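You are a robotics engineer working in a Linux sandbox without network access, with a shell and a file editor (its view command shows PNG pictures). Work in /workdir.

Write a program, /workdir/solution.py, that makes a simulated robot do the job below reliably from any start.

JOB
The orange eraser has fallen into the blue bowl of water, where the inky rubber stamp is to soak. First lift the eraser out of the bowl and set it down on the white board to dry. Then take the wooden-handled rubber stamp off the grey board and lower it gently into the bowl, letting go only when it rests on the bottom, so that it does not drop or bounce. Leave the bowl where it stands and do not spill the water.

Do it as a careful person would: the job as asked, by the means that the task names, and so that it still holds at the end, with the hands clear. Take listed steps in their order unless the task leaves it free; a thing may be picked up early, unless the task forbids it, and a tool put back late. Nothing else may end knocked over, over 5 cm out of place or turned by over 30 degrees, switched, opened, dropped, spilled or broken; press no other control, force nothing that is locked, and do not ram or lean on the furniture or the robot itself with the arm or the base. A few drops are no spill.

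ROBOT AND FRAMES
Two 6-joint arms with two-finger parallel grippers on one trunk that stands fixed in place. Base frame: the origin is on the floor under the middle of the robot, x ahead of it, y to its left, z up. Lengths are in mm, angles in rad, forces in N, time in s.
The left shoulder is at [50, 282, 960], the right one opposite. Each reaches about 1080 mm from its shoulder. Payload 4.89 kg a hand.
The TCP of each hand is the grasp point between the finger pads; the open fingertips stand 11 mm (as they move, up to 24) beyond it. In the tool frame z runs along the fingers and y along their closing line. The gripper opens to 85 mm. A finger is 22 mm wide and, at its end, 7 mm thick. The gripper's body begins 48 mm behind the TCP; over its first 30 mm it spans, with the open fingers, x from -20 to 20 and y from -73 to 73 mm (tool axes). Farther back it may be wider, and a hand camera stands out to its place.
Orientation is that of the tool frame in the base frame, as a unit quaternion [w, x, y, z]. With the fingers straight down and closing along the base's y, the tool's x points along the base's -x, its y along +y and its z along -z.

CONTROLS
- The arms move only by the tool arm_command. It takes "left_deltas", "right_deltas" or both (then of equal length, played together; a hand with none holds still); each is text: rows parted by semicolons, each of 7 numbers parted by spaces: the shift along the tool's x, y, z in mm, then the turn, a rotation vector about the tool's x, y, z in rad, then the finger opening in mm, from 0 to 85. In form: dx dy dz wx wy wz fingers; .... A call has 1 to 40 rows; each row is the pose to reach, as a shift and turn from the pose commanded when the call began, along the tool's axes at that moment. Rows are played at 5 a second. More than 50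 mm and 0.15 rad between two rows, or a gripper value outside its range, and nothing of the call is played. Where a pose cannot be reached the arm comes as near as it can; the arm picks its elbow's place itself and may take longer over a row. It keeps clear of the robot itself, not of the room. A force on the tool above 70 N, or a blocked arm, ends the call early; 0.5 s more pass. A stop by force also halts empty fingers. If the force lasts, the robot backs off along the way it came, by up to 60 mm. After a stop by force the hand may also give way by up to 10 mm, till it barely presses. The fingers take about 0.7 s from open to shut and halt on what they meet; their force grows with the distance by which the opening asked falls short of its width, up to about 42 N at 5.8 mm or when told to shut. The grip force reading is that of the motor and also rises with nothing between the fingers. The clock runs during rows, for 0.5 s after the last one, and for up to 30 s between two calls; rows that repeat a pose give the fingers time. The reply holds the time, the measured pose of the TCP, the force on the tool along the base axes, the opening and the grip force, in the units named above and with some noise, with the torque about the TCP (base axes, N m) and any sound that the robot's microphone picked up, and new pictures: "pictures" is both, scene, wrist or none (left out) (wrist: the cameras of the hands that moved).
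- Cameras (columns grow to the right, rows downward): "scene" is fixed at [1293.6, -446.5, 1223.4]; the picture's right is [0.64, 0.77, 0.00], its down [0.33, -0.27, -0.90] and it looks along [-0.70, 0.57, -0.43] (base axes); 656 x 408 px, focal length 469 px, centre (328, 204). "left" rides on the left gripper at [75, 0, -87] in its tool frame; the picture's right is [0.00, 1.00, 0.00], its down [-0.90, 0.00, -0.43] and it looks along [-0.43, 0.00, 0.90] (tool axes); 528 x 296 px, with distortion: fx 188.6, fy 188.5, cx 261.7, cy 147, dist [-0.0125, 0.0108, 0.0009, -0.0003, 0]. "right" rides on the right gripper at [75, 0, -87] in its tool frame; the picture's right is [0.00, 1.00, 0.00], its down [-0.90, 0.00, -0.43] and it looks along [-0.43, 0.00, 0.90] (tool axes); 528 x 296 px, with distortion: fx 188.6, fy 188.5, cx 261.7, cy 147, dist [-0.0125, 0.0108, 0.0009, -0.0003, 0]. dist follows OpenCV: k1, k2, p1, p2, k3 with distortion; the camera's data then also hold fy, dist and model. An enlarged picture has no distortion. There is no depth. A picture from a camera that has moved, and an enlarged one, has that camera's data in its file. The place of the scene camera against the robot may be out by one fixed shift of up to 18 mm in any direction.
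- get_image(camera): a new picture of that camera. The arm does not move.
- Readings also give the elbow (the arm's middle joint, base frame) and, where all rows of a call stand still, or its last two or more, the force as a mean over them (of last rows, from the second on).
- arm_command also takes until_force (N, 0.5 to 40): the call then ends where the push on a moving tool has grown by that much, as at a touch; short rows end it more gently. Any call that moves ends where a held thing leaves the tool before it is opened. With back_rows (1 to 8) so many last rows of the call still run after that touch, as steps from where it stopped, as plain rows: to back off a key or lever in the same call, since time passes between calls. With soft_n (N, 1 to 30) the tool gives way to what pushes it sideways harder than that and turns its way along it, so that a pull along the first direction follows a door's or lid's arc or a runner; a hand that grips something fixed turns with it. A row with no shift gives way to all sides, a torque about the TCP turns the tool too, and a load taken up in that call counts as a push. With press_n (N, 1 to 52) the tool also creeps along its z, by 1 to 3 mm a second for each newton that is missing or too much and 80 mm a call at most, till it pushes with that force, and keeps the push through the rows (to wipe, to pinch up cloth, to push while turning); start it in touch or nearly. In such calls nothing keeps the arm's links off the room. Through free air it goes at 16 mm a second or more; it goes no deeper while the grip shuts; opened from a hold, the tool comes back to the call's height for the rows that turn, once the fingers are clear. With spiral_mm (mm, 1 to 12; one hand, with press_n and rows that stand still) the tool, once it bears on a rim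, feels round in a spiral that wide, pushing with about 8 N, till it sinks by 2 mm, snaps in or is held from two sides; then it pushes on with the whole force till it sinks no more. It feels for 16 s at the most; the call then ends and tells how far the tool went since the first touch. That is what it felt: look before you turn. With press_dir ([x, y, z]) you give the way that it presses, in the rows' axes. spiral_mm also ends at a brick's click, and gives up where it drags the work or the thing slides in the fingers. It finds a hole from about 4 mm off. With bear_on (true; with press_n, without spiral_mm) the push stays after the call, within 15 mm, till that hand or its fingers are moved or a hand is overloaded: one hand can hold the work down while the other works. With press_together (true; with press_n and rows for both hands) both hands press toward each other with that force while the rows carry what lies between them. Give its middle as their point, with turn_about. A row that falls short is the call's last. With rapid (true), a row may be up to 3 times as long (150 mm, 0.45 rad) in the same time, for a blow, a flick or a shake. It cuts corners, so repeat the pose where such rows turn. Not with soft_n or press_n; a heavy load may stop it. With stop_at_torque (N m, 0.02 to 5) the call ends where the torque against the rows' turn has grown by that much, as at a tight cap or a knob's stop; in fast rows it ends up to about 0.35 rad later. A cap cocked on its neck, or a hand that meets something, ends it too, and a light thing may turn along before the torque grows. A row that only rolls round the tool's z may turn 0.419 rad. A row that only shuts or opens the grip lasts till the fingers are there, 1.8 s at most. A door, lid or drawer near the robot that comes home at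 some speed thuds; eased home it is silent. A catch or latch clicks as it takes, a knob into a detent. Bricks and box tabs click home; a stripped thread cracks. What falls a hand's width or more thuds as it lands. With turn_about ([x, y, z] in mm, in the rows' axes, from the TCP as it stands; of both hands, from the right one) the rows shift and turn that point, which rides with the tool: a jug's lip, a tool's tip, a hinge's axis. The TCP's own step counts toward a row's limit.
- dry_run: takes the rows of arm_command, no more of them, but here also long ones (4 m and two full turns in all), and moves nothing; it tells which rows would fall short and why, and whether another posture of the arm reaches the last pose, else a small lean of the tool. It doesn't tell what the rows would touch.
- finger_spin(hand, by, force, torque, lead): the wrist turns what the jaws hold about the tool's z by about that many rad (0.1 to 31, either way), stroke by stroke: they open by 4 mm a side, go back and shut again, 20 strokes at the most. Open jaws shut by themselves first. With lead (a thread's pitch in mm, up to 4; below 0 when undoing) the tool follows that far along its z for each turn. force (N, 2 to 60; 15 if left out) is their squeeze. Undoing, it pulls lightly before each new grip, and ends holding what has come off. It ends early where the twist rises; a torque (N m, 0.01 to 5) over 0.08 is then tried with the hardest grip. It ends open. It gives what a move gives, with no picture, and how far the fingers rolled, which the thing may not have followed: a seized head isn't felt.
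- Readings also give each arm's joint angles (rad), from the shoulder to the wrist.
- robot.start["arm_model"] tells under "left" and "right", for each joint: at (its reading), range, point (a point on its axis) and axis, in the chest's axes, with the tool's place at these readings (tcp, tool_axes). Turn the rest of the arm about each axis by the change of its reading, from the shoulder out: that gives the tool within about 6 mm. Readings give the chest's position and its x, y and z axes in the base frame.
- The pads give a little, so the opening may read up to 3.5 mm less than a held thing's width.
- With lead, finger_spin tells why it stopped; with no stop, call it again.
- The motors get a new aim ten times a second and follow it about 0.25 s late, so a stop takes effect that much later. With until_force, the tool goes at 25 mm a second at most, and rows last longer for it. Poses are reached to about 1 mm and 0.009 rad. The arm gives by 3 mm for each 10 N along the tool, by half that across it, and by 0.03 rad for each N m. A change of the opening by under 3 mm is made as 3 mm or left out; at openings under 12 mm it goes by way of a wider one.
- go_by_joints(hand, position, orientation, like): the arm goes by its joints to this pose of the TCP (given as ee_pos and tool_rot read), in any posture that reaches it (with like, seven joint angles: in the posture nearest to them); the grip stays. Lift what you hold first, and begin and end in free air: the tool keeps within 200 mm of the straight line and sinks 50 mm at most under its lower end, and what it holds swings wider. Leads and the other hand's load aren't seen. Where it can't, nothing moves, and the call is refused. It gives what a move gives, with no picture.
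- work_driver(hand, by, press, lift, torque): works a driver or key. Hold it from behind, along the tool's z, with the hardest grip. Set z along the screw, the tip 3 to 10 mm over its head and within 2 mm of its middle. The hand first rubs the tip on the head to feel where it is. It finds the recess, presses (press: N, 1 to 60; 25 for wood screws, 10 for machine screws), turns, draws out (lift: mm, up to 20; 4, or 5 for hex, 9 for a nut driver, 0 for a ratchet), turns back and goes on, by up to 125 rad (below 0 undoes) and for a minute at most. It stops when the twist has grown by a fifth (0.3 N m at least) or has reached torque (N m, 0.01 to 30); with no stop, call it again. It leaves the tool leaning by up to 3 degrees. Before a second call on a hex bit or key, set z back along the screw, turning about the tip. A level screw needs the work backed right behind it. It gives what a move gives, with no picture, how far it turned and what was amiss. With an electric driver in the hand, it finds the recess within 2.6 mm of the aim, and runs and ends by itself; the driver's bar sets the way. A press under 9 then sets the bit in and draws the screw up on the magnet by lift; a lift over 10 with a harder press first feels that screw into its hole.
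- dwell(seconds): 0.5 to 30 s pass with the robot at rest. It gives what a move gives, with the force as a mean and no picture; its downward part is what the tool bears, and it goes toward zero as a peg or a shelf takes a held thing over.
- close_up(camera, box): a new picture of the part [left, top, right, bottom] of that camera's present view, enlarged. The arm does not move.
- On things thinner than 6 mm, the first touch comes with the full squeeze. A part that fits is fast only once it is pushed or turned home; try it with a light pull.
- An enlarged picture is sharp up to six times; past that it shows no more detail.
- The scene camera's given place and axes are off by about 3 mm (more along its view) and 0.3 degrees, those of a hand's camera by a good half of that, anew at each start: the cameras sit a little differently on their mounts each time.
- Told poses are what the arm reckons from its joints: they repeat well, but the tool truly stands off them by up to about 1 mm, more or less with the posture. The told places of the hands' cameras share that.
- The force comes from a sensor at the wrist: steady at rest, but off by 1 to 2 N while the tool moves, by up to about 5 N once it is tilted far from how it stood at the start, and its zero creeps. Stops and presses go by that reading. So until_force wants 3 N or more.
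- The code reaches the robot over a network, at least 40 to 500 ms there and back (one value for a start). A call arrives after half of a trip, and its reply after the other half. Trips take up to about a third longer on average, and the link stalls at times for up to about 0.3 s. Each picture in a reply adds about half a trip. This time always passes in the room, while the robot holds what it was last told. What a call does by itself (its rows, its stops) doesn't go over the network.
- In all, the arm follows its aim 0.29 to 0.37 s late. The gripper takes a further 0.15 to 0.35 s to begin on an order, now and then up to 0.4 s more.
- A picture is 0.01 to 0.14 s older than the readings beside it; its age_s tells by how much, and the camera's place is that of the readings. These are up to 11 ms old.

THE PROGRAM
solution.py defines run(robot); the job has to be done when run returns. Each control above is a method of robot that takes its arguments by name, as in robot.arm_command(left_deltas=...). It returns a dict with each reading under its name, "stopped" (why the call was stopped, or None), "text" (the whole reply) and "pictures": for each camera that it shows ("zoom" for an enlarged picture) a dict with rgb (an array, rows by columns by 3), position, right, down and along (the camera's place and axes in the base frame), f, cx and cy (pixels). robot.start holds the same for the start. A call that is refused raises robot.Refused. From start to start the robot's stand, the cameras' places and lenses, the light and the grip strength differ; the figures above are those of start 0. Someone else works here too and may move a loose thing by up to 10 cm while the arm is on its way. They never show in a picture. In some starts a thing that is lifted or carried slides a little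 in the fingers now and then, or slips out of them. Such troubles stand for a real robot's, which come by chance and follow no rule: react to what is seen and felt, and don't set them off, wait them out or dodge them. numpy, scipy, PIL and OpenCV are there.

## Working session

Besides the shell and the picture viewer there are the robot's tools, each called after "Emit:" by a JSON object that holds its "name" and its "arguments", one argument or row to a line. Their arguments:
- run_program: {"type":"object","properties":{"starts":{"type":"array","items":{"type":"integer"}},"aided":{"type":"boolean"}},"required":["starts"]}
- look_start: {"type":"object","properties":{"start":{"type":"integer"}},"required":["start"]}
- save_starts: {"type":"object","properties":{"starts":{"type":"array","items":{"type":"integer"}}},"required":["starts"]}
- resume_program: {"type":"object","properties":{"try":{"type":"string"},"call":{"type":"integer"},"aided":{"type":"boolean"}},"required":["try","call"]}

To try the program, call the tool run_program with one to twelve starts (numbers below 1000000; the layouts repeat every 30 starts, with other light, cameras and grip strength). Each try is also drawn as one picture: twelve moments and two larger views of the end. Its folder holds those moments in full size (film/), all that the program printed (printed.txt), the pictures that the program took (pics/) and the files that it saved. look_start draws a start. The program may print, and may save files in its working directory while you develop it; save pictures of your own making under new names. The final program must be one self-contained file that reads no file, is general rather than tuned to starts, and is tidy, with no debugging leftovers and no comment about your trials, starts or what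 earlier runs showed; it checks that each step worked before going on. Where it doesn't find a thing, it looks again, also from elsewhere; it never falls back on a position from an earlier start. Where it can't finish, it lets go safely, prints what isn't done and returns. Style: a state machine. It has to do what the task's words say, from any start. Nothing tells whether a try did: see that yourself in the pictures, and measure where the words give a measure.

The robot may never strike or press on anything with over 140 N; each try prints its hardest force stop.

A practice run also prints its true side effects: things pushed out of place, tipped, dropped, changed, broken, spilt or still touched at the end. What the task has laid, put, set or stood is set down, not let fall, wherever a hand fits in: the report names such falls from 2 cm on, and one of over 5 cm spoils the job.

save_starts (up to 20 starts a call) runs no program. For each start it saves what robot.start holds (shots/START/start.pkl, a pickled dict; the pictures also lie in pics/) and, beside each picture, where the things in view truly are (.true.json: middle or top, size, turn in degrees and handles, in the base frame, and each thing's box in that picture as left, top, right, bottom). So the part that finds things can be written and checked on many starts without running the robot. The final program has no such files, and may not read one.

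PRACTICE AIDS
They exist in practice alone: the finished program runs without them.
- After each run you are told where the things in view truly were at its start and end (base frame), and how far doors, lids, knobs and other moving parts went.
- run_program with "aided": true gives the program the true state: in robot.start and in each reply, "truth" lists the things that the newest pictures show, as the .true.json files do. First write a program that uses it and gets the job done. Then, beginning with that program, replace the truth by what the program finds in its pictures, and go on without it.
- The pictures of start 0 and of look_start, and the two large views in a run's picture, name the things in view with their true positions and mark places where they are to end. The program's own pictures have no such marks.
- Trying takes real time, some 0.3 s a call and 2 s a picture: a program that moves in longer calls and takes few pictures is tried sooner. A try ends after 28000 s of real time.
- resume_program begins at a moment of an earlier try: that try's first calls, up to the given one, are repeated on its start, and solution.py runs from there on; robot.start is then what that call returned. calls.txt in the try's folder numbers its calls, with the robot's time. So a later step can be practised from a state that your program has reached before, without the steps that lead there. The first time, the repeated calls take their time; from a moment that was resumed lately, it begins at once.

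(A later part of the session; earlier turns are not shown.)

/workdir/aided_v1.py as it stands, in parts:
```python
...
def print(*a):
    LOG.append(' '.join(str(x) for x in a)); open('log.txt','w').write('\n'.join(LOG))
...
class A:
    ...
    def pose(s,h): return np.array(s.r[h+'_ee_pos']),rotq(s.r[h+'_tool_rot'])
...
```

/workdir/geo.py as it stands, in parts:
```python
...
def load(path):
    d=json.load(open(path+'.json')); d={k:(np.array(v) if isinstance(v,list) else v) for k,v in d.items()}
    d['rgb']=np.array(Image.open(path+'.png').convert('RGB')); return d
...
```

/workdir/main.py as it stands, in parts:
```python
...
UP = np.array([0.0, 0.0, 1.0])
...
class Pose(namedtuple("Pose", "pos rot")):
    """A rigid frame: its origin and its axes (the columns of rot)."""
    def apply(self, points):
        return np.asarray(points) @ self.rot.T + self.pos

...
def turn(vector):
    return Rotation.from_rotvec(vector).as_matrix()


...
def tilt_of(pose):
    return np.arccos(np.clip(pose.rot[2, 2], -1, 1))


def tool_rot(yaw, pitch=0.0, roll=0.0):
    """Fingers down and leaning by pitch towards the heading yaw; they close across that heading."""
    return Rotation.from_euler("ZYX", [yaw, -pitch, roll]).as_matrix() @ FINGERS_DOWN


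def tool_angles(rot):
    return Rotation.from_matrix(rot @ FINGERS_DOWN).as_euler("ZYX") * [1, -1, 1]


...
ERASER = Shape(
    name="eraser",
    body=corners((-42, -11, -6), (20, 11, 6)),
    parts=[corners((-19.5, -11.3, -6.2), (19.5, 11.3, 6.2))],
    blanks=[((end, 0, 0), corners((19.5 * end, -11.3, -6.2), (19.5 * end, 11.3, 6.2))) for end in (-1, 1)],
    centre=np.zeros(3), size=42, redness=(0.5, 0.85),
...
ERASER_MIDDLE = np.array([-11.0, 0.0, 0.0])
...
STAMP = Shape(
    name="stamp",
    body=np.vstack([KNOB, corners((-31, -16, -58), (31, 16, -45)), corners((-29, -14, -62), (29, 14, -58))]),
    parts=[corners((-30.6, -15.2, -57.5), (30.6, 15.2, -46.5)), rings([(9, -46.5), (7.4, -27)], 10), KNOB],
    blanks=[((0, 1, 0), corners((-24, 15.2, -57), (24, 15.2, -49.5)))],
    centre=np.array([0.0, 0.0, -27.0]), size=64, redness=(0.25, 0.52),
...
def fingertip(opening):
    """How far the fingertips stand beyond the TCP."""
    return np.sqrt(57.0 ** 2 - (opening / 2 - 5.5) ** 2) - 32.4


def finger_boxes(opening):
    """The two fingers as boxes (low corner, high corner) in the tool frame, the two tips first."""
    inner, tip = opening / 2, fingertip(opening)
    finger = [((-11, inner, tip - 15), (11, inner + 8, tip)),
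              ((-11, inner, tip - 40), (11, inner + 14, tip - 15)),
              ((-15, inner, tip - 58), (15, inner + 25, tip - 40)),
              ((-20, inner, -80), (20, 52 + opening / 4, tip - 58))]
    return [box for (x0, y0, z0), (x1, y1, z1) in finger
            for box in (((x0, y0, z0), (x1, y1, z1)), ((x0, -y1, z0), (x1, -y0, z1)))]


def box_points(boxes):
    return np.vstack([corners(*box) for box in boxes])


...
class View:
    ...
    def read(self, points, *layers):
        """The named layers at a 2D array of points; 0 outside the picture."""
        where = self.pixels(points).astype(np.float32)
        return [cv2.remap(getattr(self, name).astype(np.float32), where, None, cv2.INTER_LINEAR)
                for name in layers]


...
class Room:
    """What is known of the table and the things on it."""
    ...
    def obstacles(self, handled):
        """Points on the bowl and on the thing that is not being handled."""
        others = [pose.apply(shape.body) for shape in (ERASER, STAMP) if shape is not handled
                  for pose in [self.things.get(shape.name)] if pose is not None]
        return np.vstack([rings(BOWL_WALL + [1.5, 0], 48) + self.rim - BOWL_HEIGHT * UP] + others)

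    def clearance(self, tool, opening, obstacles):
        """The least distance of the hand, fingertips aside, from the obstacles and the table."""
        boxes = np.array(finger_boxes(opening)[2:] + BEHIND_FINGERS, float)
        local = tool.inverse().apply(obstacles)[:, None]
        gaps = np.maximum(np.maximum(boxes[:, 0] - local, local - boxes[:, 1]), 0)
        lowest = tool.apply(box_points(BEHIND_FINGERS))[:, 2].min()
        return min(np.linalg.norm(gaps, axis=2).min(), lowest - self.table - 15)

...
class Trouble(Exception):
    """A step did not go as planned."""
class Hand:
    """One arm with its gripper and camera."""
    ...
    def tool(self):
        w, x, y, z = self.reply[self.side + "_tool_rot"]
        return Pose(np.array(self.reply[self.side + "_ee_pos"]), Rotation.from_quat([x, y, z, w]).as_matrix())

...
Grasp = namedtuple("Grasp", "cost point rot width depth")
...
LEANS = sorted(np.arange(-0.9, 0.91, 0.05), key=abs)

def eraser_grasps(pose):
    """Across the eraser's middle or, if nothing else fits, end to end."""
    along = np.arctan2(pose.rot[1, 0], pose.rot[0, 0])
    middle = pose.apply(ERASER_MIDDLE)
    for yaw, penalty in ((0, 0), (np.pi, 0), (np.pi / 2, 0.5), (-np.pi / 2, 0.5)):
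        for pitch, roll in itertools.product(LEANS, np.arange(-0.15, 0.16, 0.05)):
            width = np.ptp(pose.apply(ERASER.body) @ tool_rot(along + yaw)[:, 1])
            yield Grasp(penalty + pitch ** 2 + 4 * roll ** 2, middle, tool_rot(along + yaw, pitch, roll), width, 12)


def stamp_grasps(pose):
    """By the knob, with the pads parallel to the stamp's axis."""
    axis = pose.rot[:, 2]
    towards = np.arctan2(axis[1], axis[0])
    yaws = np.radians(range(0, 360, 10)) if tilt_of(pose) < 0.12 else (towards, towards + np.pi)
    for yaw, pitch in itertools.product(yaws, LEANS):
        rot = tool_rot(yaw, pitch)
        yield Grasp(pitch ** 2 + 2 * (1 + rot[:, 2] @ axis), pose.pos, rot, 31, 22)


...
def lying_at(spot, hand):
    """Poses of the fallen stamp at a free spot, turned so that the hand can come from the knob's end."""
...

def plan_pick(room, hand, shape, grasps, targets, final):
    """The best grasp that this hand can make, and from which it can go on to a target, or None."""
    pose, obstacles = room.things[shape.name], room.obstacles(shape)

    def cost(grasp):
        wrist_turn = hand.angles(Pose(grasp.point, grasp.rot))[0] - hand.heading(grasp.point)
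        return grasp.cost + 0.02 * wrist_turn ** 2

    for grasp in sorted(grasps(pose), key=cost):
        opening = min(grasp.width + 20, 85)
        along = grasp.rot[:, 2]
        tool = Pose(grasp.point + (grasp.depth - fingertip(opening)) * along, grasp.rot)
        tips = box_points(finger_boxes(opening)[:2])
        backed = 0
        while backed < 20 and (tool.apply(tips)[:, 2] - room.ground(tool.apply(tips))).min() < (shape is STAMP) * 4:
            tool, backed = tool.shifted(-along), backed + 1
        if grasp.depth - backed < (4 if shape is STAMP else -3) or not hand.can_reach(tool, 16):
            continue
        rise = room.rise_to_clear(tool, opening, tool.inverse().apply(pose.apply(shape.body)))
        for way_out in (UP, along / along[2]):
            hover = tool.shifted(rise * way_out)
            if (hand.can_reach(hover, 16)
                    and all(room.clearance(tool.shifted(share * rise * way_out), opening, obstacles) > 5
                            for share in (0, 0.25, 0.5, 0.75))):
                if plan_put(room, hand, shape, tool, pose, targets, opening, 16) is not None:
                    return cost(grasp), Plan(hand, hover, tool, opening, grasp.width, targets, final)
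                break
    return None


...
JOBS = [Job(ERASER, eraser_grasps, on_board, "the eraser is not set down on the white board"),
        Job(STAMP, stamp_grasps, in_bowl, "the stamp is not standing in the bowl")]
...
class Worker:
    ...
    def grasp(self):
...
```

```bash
        """Update the white board from a view; tells whether it shows."""
        board = find_board([view], self.room.board.pos, 120)
        self.room.board = board or self.room.board
        return board is not None

    def see_target(self, view):
        return self.see_board(view) if self.job.shape is ERASER else self.see_bowl(view)

    def see_held_stamp(self, view):
        """Update how the stamp sits in the fingers."""
        tool = self.hand.tool
        expected = tool.then(self.hold)
        fit, tilted = refit(view, STAMP, expected, UNTILTED), refit(view, STAMP, expected, FREE)
        if tilted.overlap > fit.overlap + 0.04:
            fit = tilted
        if fit.overlap > 0.6:
            self.hold = tool.inverse().then(fit.pose)

    def check_held(self):
        least = 8 if self.job.shape is ERASER else 12
        if not least < self.hand.width < self.plan.width + 8:
            raise Trouble("the fingers do not hold it")

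    def in_place(self):
        """Whether the job's thing is where it belongs."""
        if self.job.shape is STAMP:
            off = self.thing.apply(STAMP_FOOT) - self.room.bowl_floor
            return np.linalg.norm(off[:2]) < 12 and off[2] < 8 and tilt_of(self.thing) < 0.25
        sleeve = self.room.board.inverse().apply(self.thing.apply(ERASER.parts[0]))
        return (abs(sleeve[:, :2]) < BOARD_SIZE / 2).all() and sleeve[:, 2].max() < 30

    # states

    def survey(self):
        """Look over the table with both hands, each time from elsewhere, and find all the things."""
        ahead, aside = [(0, 0), (-70, 110), (-70, -110), (-160, 0), (50, 0)][self.surveys % 5]
        self.surveys += 1
        views = []
        for hand in sorted(self.hands, key=lambda hand: -aside * hand.outward):
            self.rise(hand)
            hand.opening = 85.0
            hand.move(Pose(hand.base + [680 + ahead, aside - 240 * hand.outward, 100], tool_rot(0, 0.25)))
            views.append(hand.look())
        front = np.mean([hand.tool.pos for hand in self.hands], axis=0) + [100, 0, 0]
        room = self.room
        rim = find_bowl(views, front, 420, front[2] - np.arange(100, 420, 15))
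        if rim is None:
            raise Trouble("the bowl is not to be seen")
        room.rim = rim
        room.board = find_board(views, rim + (BOARD_THICKNESS - BOWL_HEIGHT) * UP, 420) or room.board
        for shape in (ERASER, STAMP):
            fits = [fit for fit in (find_thing([view], shape, rim, 450, room) for view in views) if fit]
            if fits:
                room.things[shape.name] = max(fits, key=lambda fit: fit.overlap).pose
        room.things.setdefault(ERASER.name, Pose(room.bowl_floor, np.eye(3)))
        if room.board is None or STAMP.name not in room.things:
            raise Trouble("the white board or the stamp is not to be seen")
        return self.find

    def find(self):
        """Look closely, from two sides, at the job's thing; go on to the next job if it is in place."""
        shape, room, near = self.job.shape, self.room, self.thing.apply(self.job.shape.centre)
        between = near + (room.board.pos if shape is ERASER else room.rim) + [0, 40 if shape is STAMP else -40, 0]
        self.use(min(self.hands, key=lambda hand: apart(between / 2, hand.base)))
        for sides, distance in (((-50, 50), 180), ((110, 0), 230), ((-110, 0), 230)):
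            views = [self.look_from(near, sideways, distance) for sideways in sides]
            if apart(near, room.rim) < 160:
                any(self.see_bowl(view) for view in views)
            fit = find_thing(views, shape, near, distance, room)
            if fit:
                break
        else:
            print(f"{shape.name}: not where it was last seen")
            self.troubles += 1
            return self.survey
        room.things[shape.name] = bare_end_back(views[0], fit.pose, room) if shape is ERASER else fit.pose
        if shape.name in self.set_down:
            if any(self.see_target(view) for view in views) and self.in_place():
                return self.next_job
            self.set_down.remove(shape.name)
        if shape is STAMP and self.free_spot is None:
            self.free_spot = self.thing.apply(STAMP_FOOT)
        return self.choose_grasp

    def choose_grasp(self):
        """Plan the pick and the put; a stamp that lies the wrong way round is first laid down anew."""
        job, room = self.job, self.room
        plans = [plan_pick(room, hand, job.shape, job.grasps, job.targets, True) for hand in self.hands]
        if not any(plans) and job.shape is STAMP and tilt_of(self.thing) > 0.8:
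            plans = [plan_pick(room, hand, STAMP, job.grasps, lying_at(self.free_spot, hand), False)
                     for hand in self.hands]
        if not any(plans):
            raise Trouble("no grasp is within reach")
        self.plan = min(filter(None, plans), key=lambda plan: plan[0] - 0.1 * (plan[1].hand is self.hand))[1]
        return self.approach

    def approach(self):
        """Come down round the thing with open fingers, checking on the way that it has not moved."""
        plan, shape = self.plan, self.job.shape
        hand, tool = plan.hand, plan.tool
        self.use(hand)
        hand.opening = plan.opening
        hand.move(plan.hover)
        view = hand.look()
        fit = refit(view, shape, self.thing, RESTING)
        shift = (fit.pose.pos - self.thing.pos) * [1, 1, 0]
        if fit.overlap < 0.55 or np.linalg.norm(shift) > 7 or angle_between(fit.pose.rot, self.thing.rot) > 0.25:
            raise Trouble("it has moved")
        way_out = (plan.hover.pos - tool.pos) / (plan.hover.pos - tool.pos)[2]
        touched = hand.feel(tool.shifted(10 * way_out), 20, 4)
        if shape is ERASER:  # thin: the fingertips go right down to the ground, and back to leave room to close
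            touched = touched or hand.feel(tool.shifted(-10 * way_out), 5, 3)
        else:
            touched = touched or hand.feel(tool, 8, 3)
        if hand.tool.pos[2] > tool.pos[2] + 8:
            raise Trouble("the fingers met something on the way down")
        if touched:
            closing = fingertip(plan.width) - fingertip(plan.opening)
            hand.move(hand.tool.shifted((closing + 0.5) * way_out))
        return self.grasp

    def grasp(self):
        hand, shape = self.hand, self.job.shape
        if shape is STAMP:
            fit = refit(hand.look(), shape, self.thing, RESTING)
            if fit.overlap < 0.45 or apart(fit.pose.pos, self.thing.pos) > 9:
                raise Trouble("it has moved")
        hand.grip(max(self.plan.width - 4, 0), 4)
        hand.grip(0)
        self.check_held()
        self.hold = hand.tool.inverse().then(self.thing)
        return self.lift

    def lift(self):
        self.hand.move(self.plan.hover, 35)
        self.check_held()
        return self.carry

    def aim(self):
        """Plan the put from the way that the thing is now held."""
        tool = self.hand.tool
        self.put = plan_put(self.room, self.hand, self.job.shape, tool, tool.then(self.hold),
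                            self.plan.targets, self.plan.opening, 6)
        if self.put is None:
            raise Trouble("its place is out of reach")

    def carry(self):
        """Bring the thing over its place, and look there, until the two agree."""
        hand, room = self.hand, self.room
        self.rise(hand)
        for _ in range(5):
            self.aim()
            above = self.put.shifted(room.rise_to_clear(self.put, hand.width, self.held) * UP)
            hand.move(above, 70)
            self.check_held()
            view = hand.look()
            if self.job.shape is STAMP:
                self.see_held_stamp(view)
            if self.plan.final and not self.see_target(view):
                target = room.board.pos if self.job.shape is ERASER else room.rim
                if not any(self.see_target(self.look_from(target, sideways, 230)) for sideways in (0, 90, -90)):
                    raise Trouble("its place is not to be seen")
                continue
            self.aim()
            if apart(self.put.pos, hand.tool.pos) < 8 and angle_between(self.put.rot, hand.tool.rot) < 0.1:
                return self.lower
        raise Trouble("it does not come to rest over its place")

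    def lower(self):
        """Lower the thing until the ground bears it."""
        hand = self.hand
        hand.move(Pose(self.put.pos + (hand.tool.pos - self.put.pos)[2] * UP, self.put.rot), 40)
        blocked = hand.feel(self.put.shifted(24 * UP), 20, 4)
        self.check_held()
        if not blocked and self.job.shape is STAMP:
            view = hand.look()
            self.see_held_stamp(view)
            if self.plan.final:
                self.see_bowl(view)
            self.aim()
            if apart(self.put.pos, hand.tool.pos) > 10 or angle_between(self.put.rot, hand.tool.rot) > 0.15:
                raise Trouble("it is no longer over its place")
            hand.move(self.put.shifted(20 * UP), 20)
        free = hand.support()
        for _ in range(3):
            if not hand.feel(self.put.shifted(-14 * UP), 5, 3):
                self.check_held()
                raise Trouble("it met no ground")
            self.check_held()
            hand.follow([hand.tool.shifted(-depth * UP) for depth in (0.5, 1.0)])
            if hand.support() > free + 1.5:
                break
        else:
            raise Trouble("the ground does not bear it")
        self.check_held()
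        if hand.tool.pos[2] > self.put.pos[2] + (9 if self.job.shape is STAMP and self.plan.final else 22):
            raise Trouble("it rests on something too high")
        return self.release

    def release(self):
        hand, name = self.hand, self.job.shape.name
        self.room.things[name] = hand.tool.then(self.hold)
        self.hold = None
        hand.grip(self.plan.opening, 6)
        if self.plan.final:
            self.set_down.add(name)
        self.rise(hand)
        return self.find

    def next_job(self):
        if self.job is JOBS[0] and STAMP.name not in self.set_down:
            self.job = JOBS[1]
            return self.find
        for hand in self.hands:
            self.park(hand)
        return None

    def recover(self):
        """Carry on with a thing that is still held; else back away and look for it again."""
        hand = self.hand
        if hand is None:
            return self.survey
        if self.hold is not None:
            hand.support()
            if hand.width > 8:
                return self.carry
            self.room.things[self.job.shape.name] = hand.tool.then(self.hold)
            self.hold = None
        elif hand.opening == 0:
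            hand.grip(self.plan.opening, 3)
        self.rise(hand)
        return self.find

    def give_up(self):
        """Set down what is held where it came from, clear the hands and say what is not done."""
        try:
            if self.hold is not None:
                self.rise(self.hand)
                self.hand.move(self.plan.hover, 70)
                self.hand.feel(self.plan.tool.shifted(-10 * UP), 8, 3)
                self.hold = None
                self.hand.grip(self.plan.opening, 6)
            for hand in self.hands:
                self.park(hand)
        except Trouble as trouble:
            print(f"The hands could not be cleared: {trouble}")
        for job in JOBS[JOBS.index(self.job):]:
            print(f"Not done: {job.text}.")


def run(robot):
    Worker(robot).run()
E
cat > dbg_tail.py <<'E'


# ---- practice-only logging
import pickle as _pk, time as _tm
_LOG=[]
def _log(*a):
    _LOG.append(' '.join(str(np.round(x,2).tolist()) if isinstance(x,(np.ndarray,np.floating,float)) else str(x) for x in a))
    open('log.txt','w').write('\n'.join(_LOG)+'\n')
def _ang(p): return np.round(np.degrees(Rotation.from_matrix(p.rot).as_euler('ZYX')),1).tolist()
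def _ps(p): return None if p is None else f'{np.round(p.pos,1).tolist()} {_ang(p)}'
def _wrap(obj,name,fn):
    old=getattr(obj,name) if not isinstance(obj,dict) else obj[name]
    def new(*a,**k):
        t=_tm.process_time(); r=old(*a,**k); fn(r,_tm.process_time()-t,*a,**k); return r
    new.__name__=name
    if isinstance(obj,dict): obj[name]=new
    else: setattr(obj,name,new)
_TR={}
def _cmd(r,t,h,rows,**o):
    y=h.reply; s=h.side
    _log('   cmd',y['time'],s,len(rows),y[s+'_ee_pos'],np.degrees(tool_angles(h.tool.rot)).round(0),'F',y[s+'_contact_force'],'w',y[s+'_grip_width'],o,(y['stopped'] or '')[:110],[(k,v) for k,v in y.items() if 'sound' in k or 'mic' in k])
_VIEWS=[]
def _look(self):
    r=self.robot.get_image(camera=self.side); pic=r['pictures'][self.side]
    _VIEWS.append((pic,tuple(self.tool),self.width,_STATE[0]))
    for t in r.get('truth',[]):
        if 'centre' in t and any(k in t['name'] for k in ('bowl','stamp','mount','eraser')):
            v=(t['centre'],t.get('yaw'),t.get('tilt'))
            if _TR.get(t['name'])!=v: _TR[t['name']]=v; _log('      TRUE',t['name'],v)
    _log('   view',len(_VIEWS)-1)
    return View(pic,self.tool,self.width)
Hand.look=_look
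_STATE=['']
_wrap(Hand,'command',_cmd)
_wrap(Hand,'support',lambda r,t,h:_log('   support',r,h.reply.get(h.side+'_mean force'),h.width))
_G=globals()
_wrap(_G,'find_bowl',lambda r,t,*a:_log('   bowl',r,round(t,1)))
_wrap(_G,'find_board',lambda r,t,*a:_log('   board',_ps(r),round(t,1)))
_wrap(_G,'fit_blob',lambda r,t,v,s,*a:r.overlap>0.4 and _log('     blob',s.name,_ps(r.pose),r.overlap,round(t,1)))
_wrap(_G,'find_thing',lambda r,t,v,s,*a:_log('   thing',s.name,r and _ps(r.pose),r and r.overlap,round(t,1)))
_wrap(_G,'refit',lambda r,t,v,s,p,st:_log('   refit',s.name,st[3],_ps(r.pose),r.overlap,'from',_ps(p)))
_wrap(_G,'plan_pick',lambda r,t,room,h,*a:_log('   plan',h.side,r and (round(r[0],3),r[1].tool.pos.round(1).tolist(),np.degrees(tool_angles(r[1].tool.rot)).round(0).tolist(),round(r[1].width),r[1].final),round(t,1)))
def _state(name):
    old=getattr(Worker,name)
    def new(self):
        _STATE[0]=name; _log('STATE',name,self.job.shape.name)
        try: return old(self)
        except Trouble as e: _log('TROUBLE',e); raise
    new.__name__=name; setattr(Worker,name,new)
for _n in 'survey find choose_grasp approach grasp lift carry lower release next_job recover give_up'.split(): _state(_n)
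_run=run
def run(robot):
    _LOG.clear(); _VIEWS.clear(); _TR.clear()
    try: _run(robot)
    finally: _pk.dump(_VIEWS,open('views.pkl','wb'))
E
cat main.py dbg_tail.py > solution.py; python3 -c "import solution"
```

```text
(no output)
```

Emit:
{"name": "run_program", "arguments": {
  "starts": [2],
  "aided": true
}}

```text
start 2: the program ran to its end; ended at 97 s after 66 calls; force stops 0; side effects: none; picture: runs/005_start2/film.png
truly, at the start (base frame, mm): white mount board top [895.0, -200.0, 762.0], turned -90.0 degrees; rubber stamp middle [895.0, 220.0, 801.0], turned -90.0 degrees; bowl of water middle [895.0, 0.0, 794.0], turned -90.0 degrees
truly, at the end (base frame, mm): white mount board top [895.0, -200.0, 762.0], turned -90.0 degrees; rubber stamp middle [895.0, 220.0, 801.0], turned -90.0 degrees; bowl of water middle [895.0, 0.0, 794.0], turned -90.0 degrees
truly, parts that move: tuck flap of the marker box turns from 0 (shut) to 90 (open) degrees: 94 at the start, 94 to 94 on the way, 94 at the end; lid of the marker box turns from 0 (shut) to 180 (open) degrees: 74 at the start, 74 to 74 on the way, 74 at the end; quilt page of the glue book turns from 0 (shut) to 180 (open) degrees: -0 at the start, -0 to -0 on the way, -0 at the end; second page of the glue book turns from 0 (shut) to 180 (open) degrees: -0 at the start, -0 to -0 on the way, -0 at the end; third page of the glue book turns from 0 (shut) to 180 (open) degrees: -0 at the start, -0 to -0 on the way, -0 at the end
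eraser, choose_grasp: no grasp is within reach
eraser, choose_grasp: no grasp is within reach
eraser, choose_grasp: no grasp is within reach
eraser, choose_grasp: no grasp is within reach
eraser, choose_grasp: no grasp is within reach
eraser, choose_grasp: no grasp is within reach
eraser, choose_grasp: no grasp is within reach
eraser, choose_grasp: no grasp is within reach
eraser, choose_grasp: no grasp is within reach
eraser, choose_grasp: no grasp is within reach
eraser, choose_grasp: no grasp is within reach
eraser, choose_grasp: no grasp is within reach
eraser, choose_grasp: no grasp is within reach
eraser, choose_grasp: no grasp is within reach
eraser, choose_grasp: no grasp is within reach
Not done: the eraser is not set down on the white board.
Not done: the stamp is not standing in the bowl.
```

```bash
cd /workdir; head -40 runs/005_start2/log.txt | cut -c1-220
```

```text
STATE survey eraser
   cmd 2.5 left 9 [739.8, 180.0, 1059.7] [0.0, 14.0, 0.0] F [0.0, -0.5, -0.3] w 85.1 {}  []
      TRUE rubber stamp ([895.0, 220.0, 801.0], -90.0, 0)
      TRUE bowl of water ([895.0, 0.0, 794.0], -90.0, 0)
      TRUE grey mount board ([895.0, 220.0, 761.0], -90.0, 0)
   view 0
   cmd 5.0 right 8 [740.2, -179.8, 1060.3] [-0.0, 14.0, 0.0] F [-0.7, -0.4, 0.8] w 85.1 {}  []
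      TRUE white mount board ([895.0, -200.0, 761.0], -90.0, 0)
   view 1
   bowl [890.57, 0.89, 828.83] 1.1
   board [890.6, -199.1, 762.8] [90.0, 0.0, 0.0] 2.4
     blob eraser [895.3, 9.4, 777.0] [92.0, -0.0, 0.0] 0.89 0.1
   thing eraser [895.3, 9.4, 777.0] [92.0, -0.0, 0.0] 0.89 0.1
     blob eraser [890.2, 10.8, 780.2] [84.9, 0.0, 90.0] 0.74 0.1
     blob eraser [1104.7, 165.1, 768.8] [145.7, 0.0, 0.1] 0.55 0.1
     blob eraser [1272.7, 35.0, 768.9] [-53.4, 0.0, 0.1] 0.56 0.2
   thing eraser [890.2, 10.8, 780.2] [84.9, 0.0, 90.0] 0.74 0.9
     blob stamp [888.5, 217.8, 824.8] [90.2, 0.0, 0.0] 0.9 0.1
   thing stamp [888.5, 217.8, 824.8] [90.2, 0.0, 0.0] 0.9 0.7
     blob stamp [888.5, 218.9, 824.8] [86.8, -0.0, 0.0] 0.86 0.1
   thing stamp [888.5, 218.9, 824.8] [86.8, -0.0, 0.0] 0.86 0.7
STATE find eraser
   cmd 13.9 left 11 [549.6, 350.7, 1099.3] [0.0, 0.0, -0.0] F [0.7, -0.1, -0.1] w 85.1 {}  []
   cmd 17.0 right 12 [861.6, 51.8, 957.4] [19.0, 14.0, 0.0] F [-0.5, -1.2, 0.4] w 85.1 {}  []
   view 2
   cmd 18.9 right 5 [903.7, -41.0, 958.3] [19.0, 12.0, 0.0] F [-0.9, -0.3, 0.4] w 85.1 {}  []
   view 3
   bowl [892.64, 0.77, 827.78] 0.0
     blob eraser [894.1, 11.2, 776.4] [90.2, -0.0, -0.0] 0.96 0.1
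   thing eraser [894.1, 11.2, 776.4] [90.2, -0.0, -0.0] 0.96 0.1
STATE choose_grasp eraser
   plan left None 0.7
   plan right None 0.7
TROUBLE no grasp is within reach
STATE recover eraser
STATE find eraser
   cmd 22.2 right 5 [861.9, 53.1, 955.5] [19.0, 14.0, -0.0] F [-0.1, -1.4, 0.5] w 85.1 {}  []
   view 4
   cmd 24.0 right 5 [903.1, -39.1, 956.7] [19.0, 12.0, -0.0] F [-0.4, -0.6, 0.4] w 85.1 {}  []
   view 5
```

```bash
cd /workdir; python3 - <<'E'
s=open('main.py').read()
a=s.index("    inner, tip = opening / 2, fingertip(opening)"); b=s.index("def box_points")
s=s[:a]+'''    inner, tip = opening / 2, fingertip(opening)
    outline = [(0, inner + 7), (15, inner + 9), (38, inner + 14), (47, inner + 31), (tip + 74, max(inner + 31, 67))]
    boxes = []
    for front, back in zip((0, 15, 38, 45, 55, 65, 80), (15, 38, 45, 55, 65, 80, 115)):
        outer, half = np.interp(back, *zip(*outline)), 11 if back <= 38 else 14 if back <= 65 else 20
        boxes += [((-half, inner, tip - back), (half, outer, tip - front)),
                  ((-half, -outer, tip - back), (half, -inner, tip - front))]
    return boxes


'''+s[b:]
a=s.index("def eraser_grasps"); b=s.index("def stamp_grasps")
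s=s[:a]+'''def eraser_grasps(pose):
    """Across the eraser, near its middle, or, if nothing else fits, end to end."""
    along = np.arctan2(pose.rot[1, 0], pose.rot[0, 0])
    for yaw, penalty, slides in ((0, 0, (0, -7, 7)), (np.pi, 0, (0, -7, 7)),
                                 (np.pi / 2, 0.5, (0,)), (-np.pi / 2, 0.5, (0,))):
        width = np.ptp(pose.apply(ERASER.body) @ tool_rot(along + yaw)[:, 1])
        for pitch, roll in itertools.product(LEANS, (0, -0.05, 0.05, -0.1, 0.1)):
            rot = tool_rot(along + yaw, pitch, roll)
            for slide in slides:
                yield Grasp(penalty + pitch ** 2 + 6 * roll ** 2 + 0.003 * abs(slide),
                            pose.apply(ERASER_MIDDLE + [slide, 0, 0]), rot, width, 12)


'''+s[b:]
s=s.replace("def plan_pick(room, hand, shape, grasps, targets, final):","def plan_pick(room, hand, shape, grasps, targets, final, margin):")
s=s.replace("opening = min(grasp.width + 20, 85)","opening = min(grasp.width + (22 if shape is STAMP else 16), 85)")
s=s.replace("opening, obstacles) > 5","opening, obstacles) > margin")
s=s.replace('''        plans = [plan_pick(room, hand, job.shape, job.grasps, job.targets, True) for hand in self.hands]
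        if not any(plans) and job.shape is STAMP and tilt_of(self.thing) > 0.8:
            plans = [plan_pick(room, hand, STAMP, job.grasps, lying_at(self.free_spot, hand), False)
                     for hand in self.hands]
        if not any(plans):
            raise Trouble("no grasp is within reach")
        self.plan = min(filter(None, plans), key=lambda plan: plan[0] - 0.1 * (plan[1].hand is self.hand))[1]
        return self.approach
''','''        fallen = job.shape is STAMP and tilt_of(self.thing) > 0.8
        for final, margin in itertools.product((True, False) if fallen else (True,), (9, 4)):
            plans = [plan_pick(room, hand, job.shape, job.grasps,
                               job.targets if final else lying_at(self.free_spot, hand), final, margin)
                     for hand in self.hands]
            if any(plans):
                self.plan = min(filter(None, plans), key=lambda plan: plan[0] - 0.1 * (plan[1].hand is self.hand))[1]
                return self.approach
        raise Trouble("no grasp is within reach")
''')
open('main.py','w').write(s)
E
cat > tp.py <<'E'
from main import *
import pickle,time
class R: start=pickle.load(open('shots/2/start.pkl','rb'))
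hands=[Hand(R,'left'),Hand(R,'right')]
def room_at(x,y):
    room=Room(); room.rim=np.array([x,y,828.]); room.board=Pose(np.array([x,y-200,762.]),turn(np.pi/2*UP))
    room.things={'eraser':Pose(np.array([x,y+11,774.]),turn(np.pi/2*UP)),'stamp':Pose(np.array([x,y+220,824.]),turn(np.pi/2*UP))}
    return room
if __name__=='__main__':
  print(vars(hands[0]).keys(),hands[0].arm_length,hands[0].side_offset,hands[1].side_offset,hands[0].wrist_length,hands[0].tool_length)
  for x,y in ((845,50),(795,-50),(895,0),(845,0),(845,-50),(945,0)):
    room=room_at(x,y)
    for job in JOBS:
        for h in hands:
          for m in (9,4):
            t=time.time(); r=plan_pick(room,h,job.shape,job.grasps,job.targets,True,m)
            print(x,y,job.shape.name,h.side,m,r and (round(r[0],3),r[1].tool.pos.round(1).tolist(),np.degrees(tool_angles(r[1].tool.rot)).round(0).tolist(),r[1].hover.pos.round(1).tolist(),round(room.clearance(r[1].tool,r[1].opening,room.obstacles(job.shape)),1)),round(time.time()-t,1))
            if r: break
        room.things['eraser']=Pose(np.array([x,y-190,768.]),turn(np.pi/2*UP))
E
python3 tp.py | sed 's/np.float64//g'
```

```text
dict_keys(['robot', 'side', 'reply', 'opening', 'base', 'arm_length', 'side_offset', 'wrist_length', 'tool_length', 'outward', 'parking']) 816.9949228667961 -134.02326000000002 133.93913999999998 100.00500000000001 242.05250000000012
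845 50 eraser left 9 None 1.2
845 50 eraser left 4 None 1.4
845 50 eraser right 9 ((0.071), [845.0, 54.2, 792.8], [90.0, 9.0, 0.0], [845.0, 42.5, 869.8], (9.7)) 0.1
845 50 stamp left 9 ((0.0), [845.0, 270.0, 822.6], [0.0, 0.0, 0.0], [845.0, 270.0, 905.6], (89.4)) 0.1
845 50 stamp right 9 ((1.099), [845.7, 270.6, 823.0], [40.0, 43.0, -0.0], [845.7, 270.6, 906.0], (31.3)) 0.2
795 -50 eraser left 9 None 1.1
795 -50 eraser left 4 None 1.3
795 -50 eraser right 9 ((0.032), [795.0, -50.0, 791.0], [90.0, 0.0, 0.0], [795.0, -50.0, 868.0], (11.0)) 0.1
795 -50 stamp left 9 ((0.0), [795.0, 170.0, 822.6], [-10.0, 0.0, 0.0], [795.0, 170.0, 905.6], (88.0)) 0.1
795 -50 stamp right 9 ((0.08), [795.2, 170.1, 822.6], [30.0, 11.0, 0.0], [780.7, 161.7, 905.6], (84.5)) 0.1
895 0 eraser left 9 None 0.9
895 0 eraser left 4 None 0.9
895 0 eraser right 9 None 0.9
895 0 eraser right 4 ((0.094), [892.9, -1.0, 794.8], [90.0, 3.0, -6.0], [885.2, -4.9, 871.8], (4.1)) 0.1
895 0 stamp left 9 ((0.08), [895.3, 220.0, 822.6], [0.0, 11.0, 0.0], [895.3, 220.0, 905.6], (89.5)) 0.4
895 0 stamp right 9 ((1.247), [895.8, 220.6, 823.0], [40.0, 46.0, 0.0], [895.8, 220.6, 906.0], (24.9)) 0.2
845 0 eraser left 9 None 1.1
845 0 eraser left 4 None 1.2
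845 0 eraser right 9 ((0.03), [845.0, -0.0, 791.0], [90.0, 0.0, 0.0], [845.0, -0.0, 868.0], (11.0)) 0.1
845 0 stamp left 9 ((0.005), [844.9, 220.0, 822.6], [0.0, -3.0, 0.0], [844.9, 220.0, 905.6], (89.4)) 0.1
845 0 stamp right 9 ((0.495), [845.5, 220.4, 822.8], [40.0, 29.0, -0.0], [810.8, 191.3, 905.8], (63.6)) 0.1
845 -50 eraser left 9 None 1.0
845 -50 eraser left 4 None 1.1
845 -50 eraser right 9 ((0.033), [845.0, -50.0, 791.0], [90.0, 0.0, 0.0], [845.0, -50.0, 868.0], (11.0)) 0.1
845 -50 stamp left 9 ((0.045), [844.8, 170.0, 822.6], [-10.0, -9.0, -0.0], [844.8, 170.0, 905.6], (87.2)) 0.3
845 -50 stamp right 9 ((0.244), [845.4, 170.2, 822.7], [30.0, 20.0, 0.0], [819.2, 155.1, 905.7], (79.9)) 0.1
945 0 eraser left 9 None 0.8
945 0 eraser left 4 None 0.8
945 0 eraser right 9 None 0.8
945 0 eraser right 4 None 0.8
945 0 stamp left 9 ((0.318), [945.5, 220.0, 822.7], [0.0, 23.0, 0.0], [945.5, 220.0, 905.7], (76.4)) 0.5
945 0 stamp right 9 None 0.2
945 0 stamp right 4 None 0.2
```

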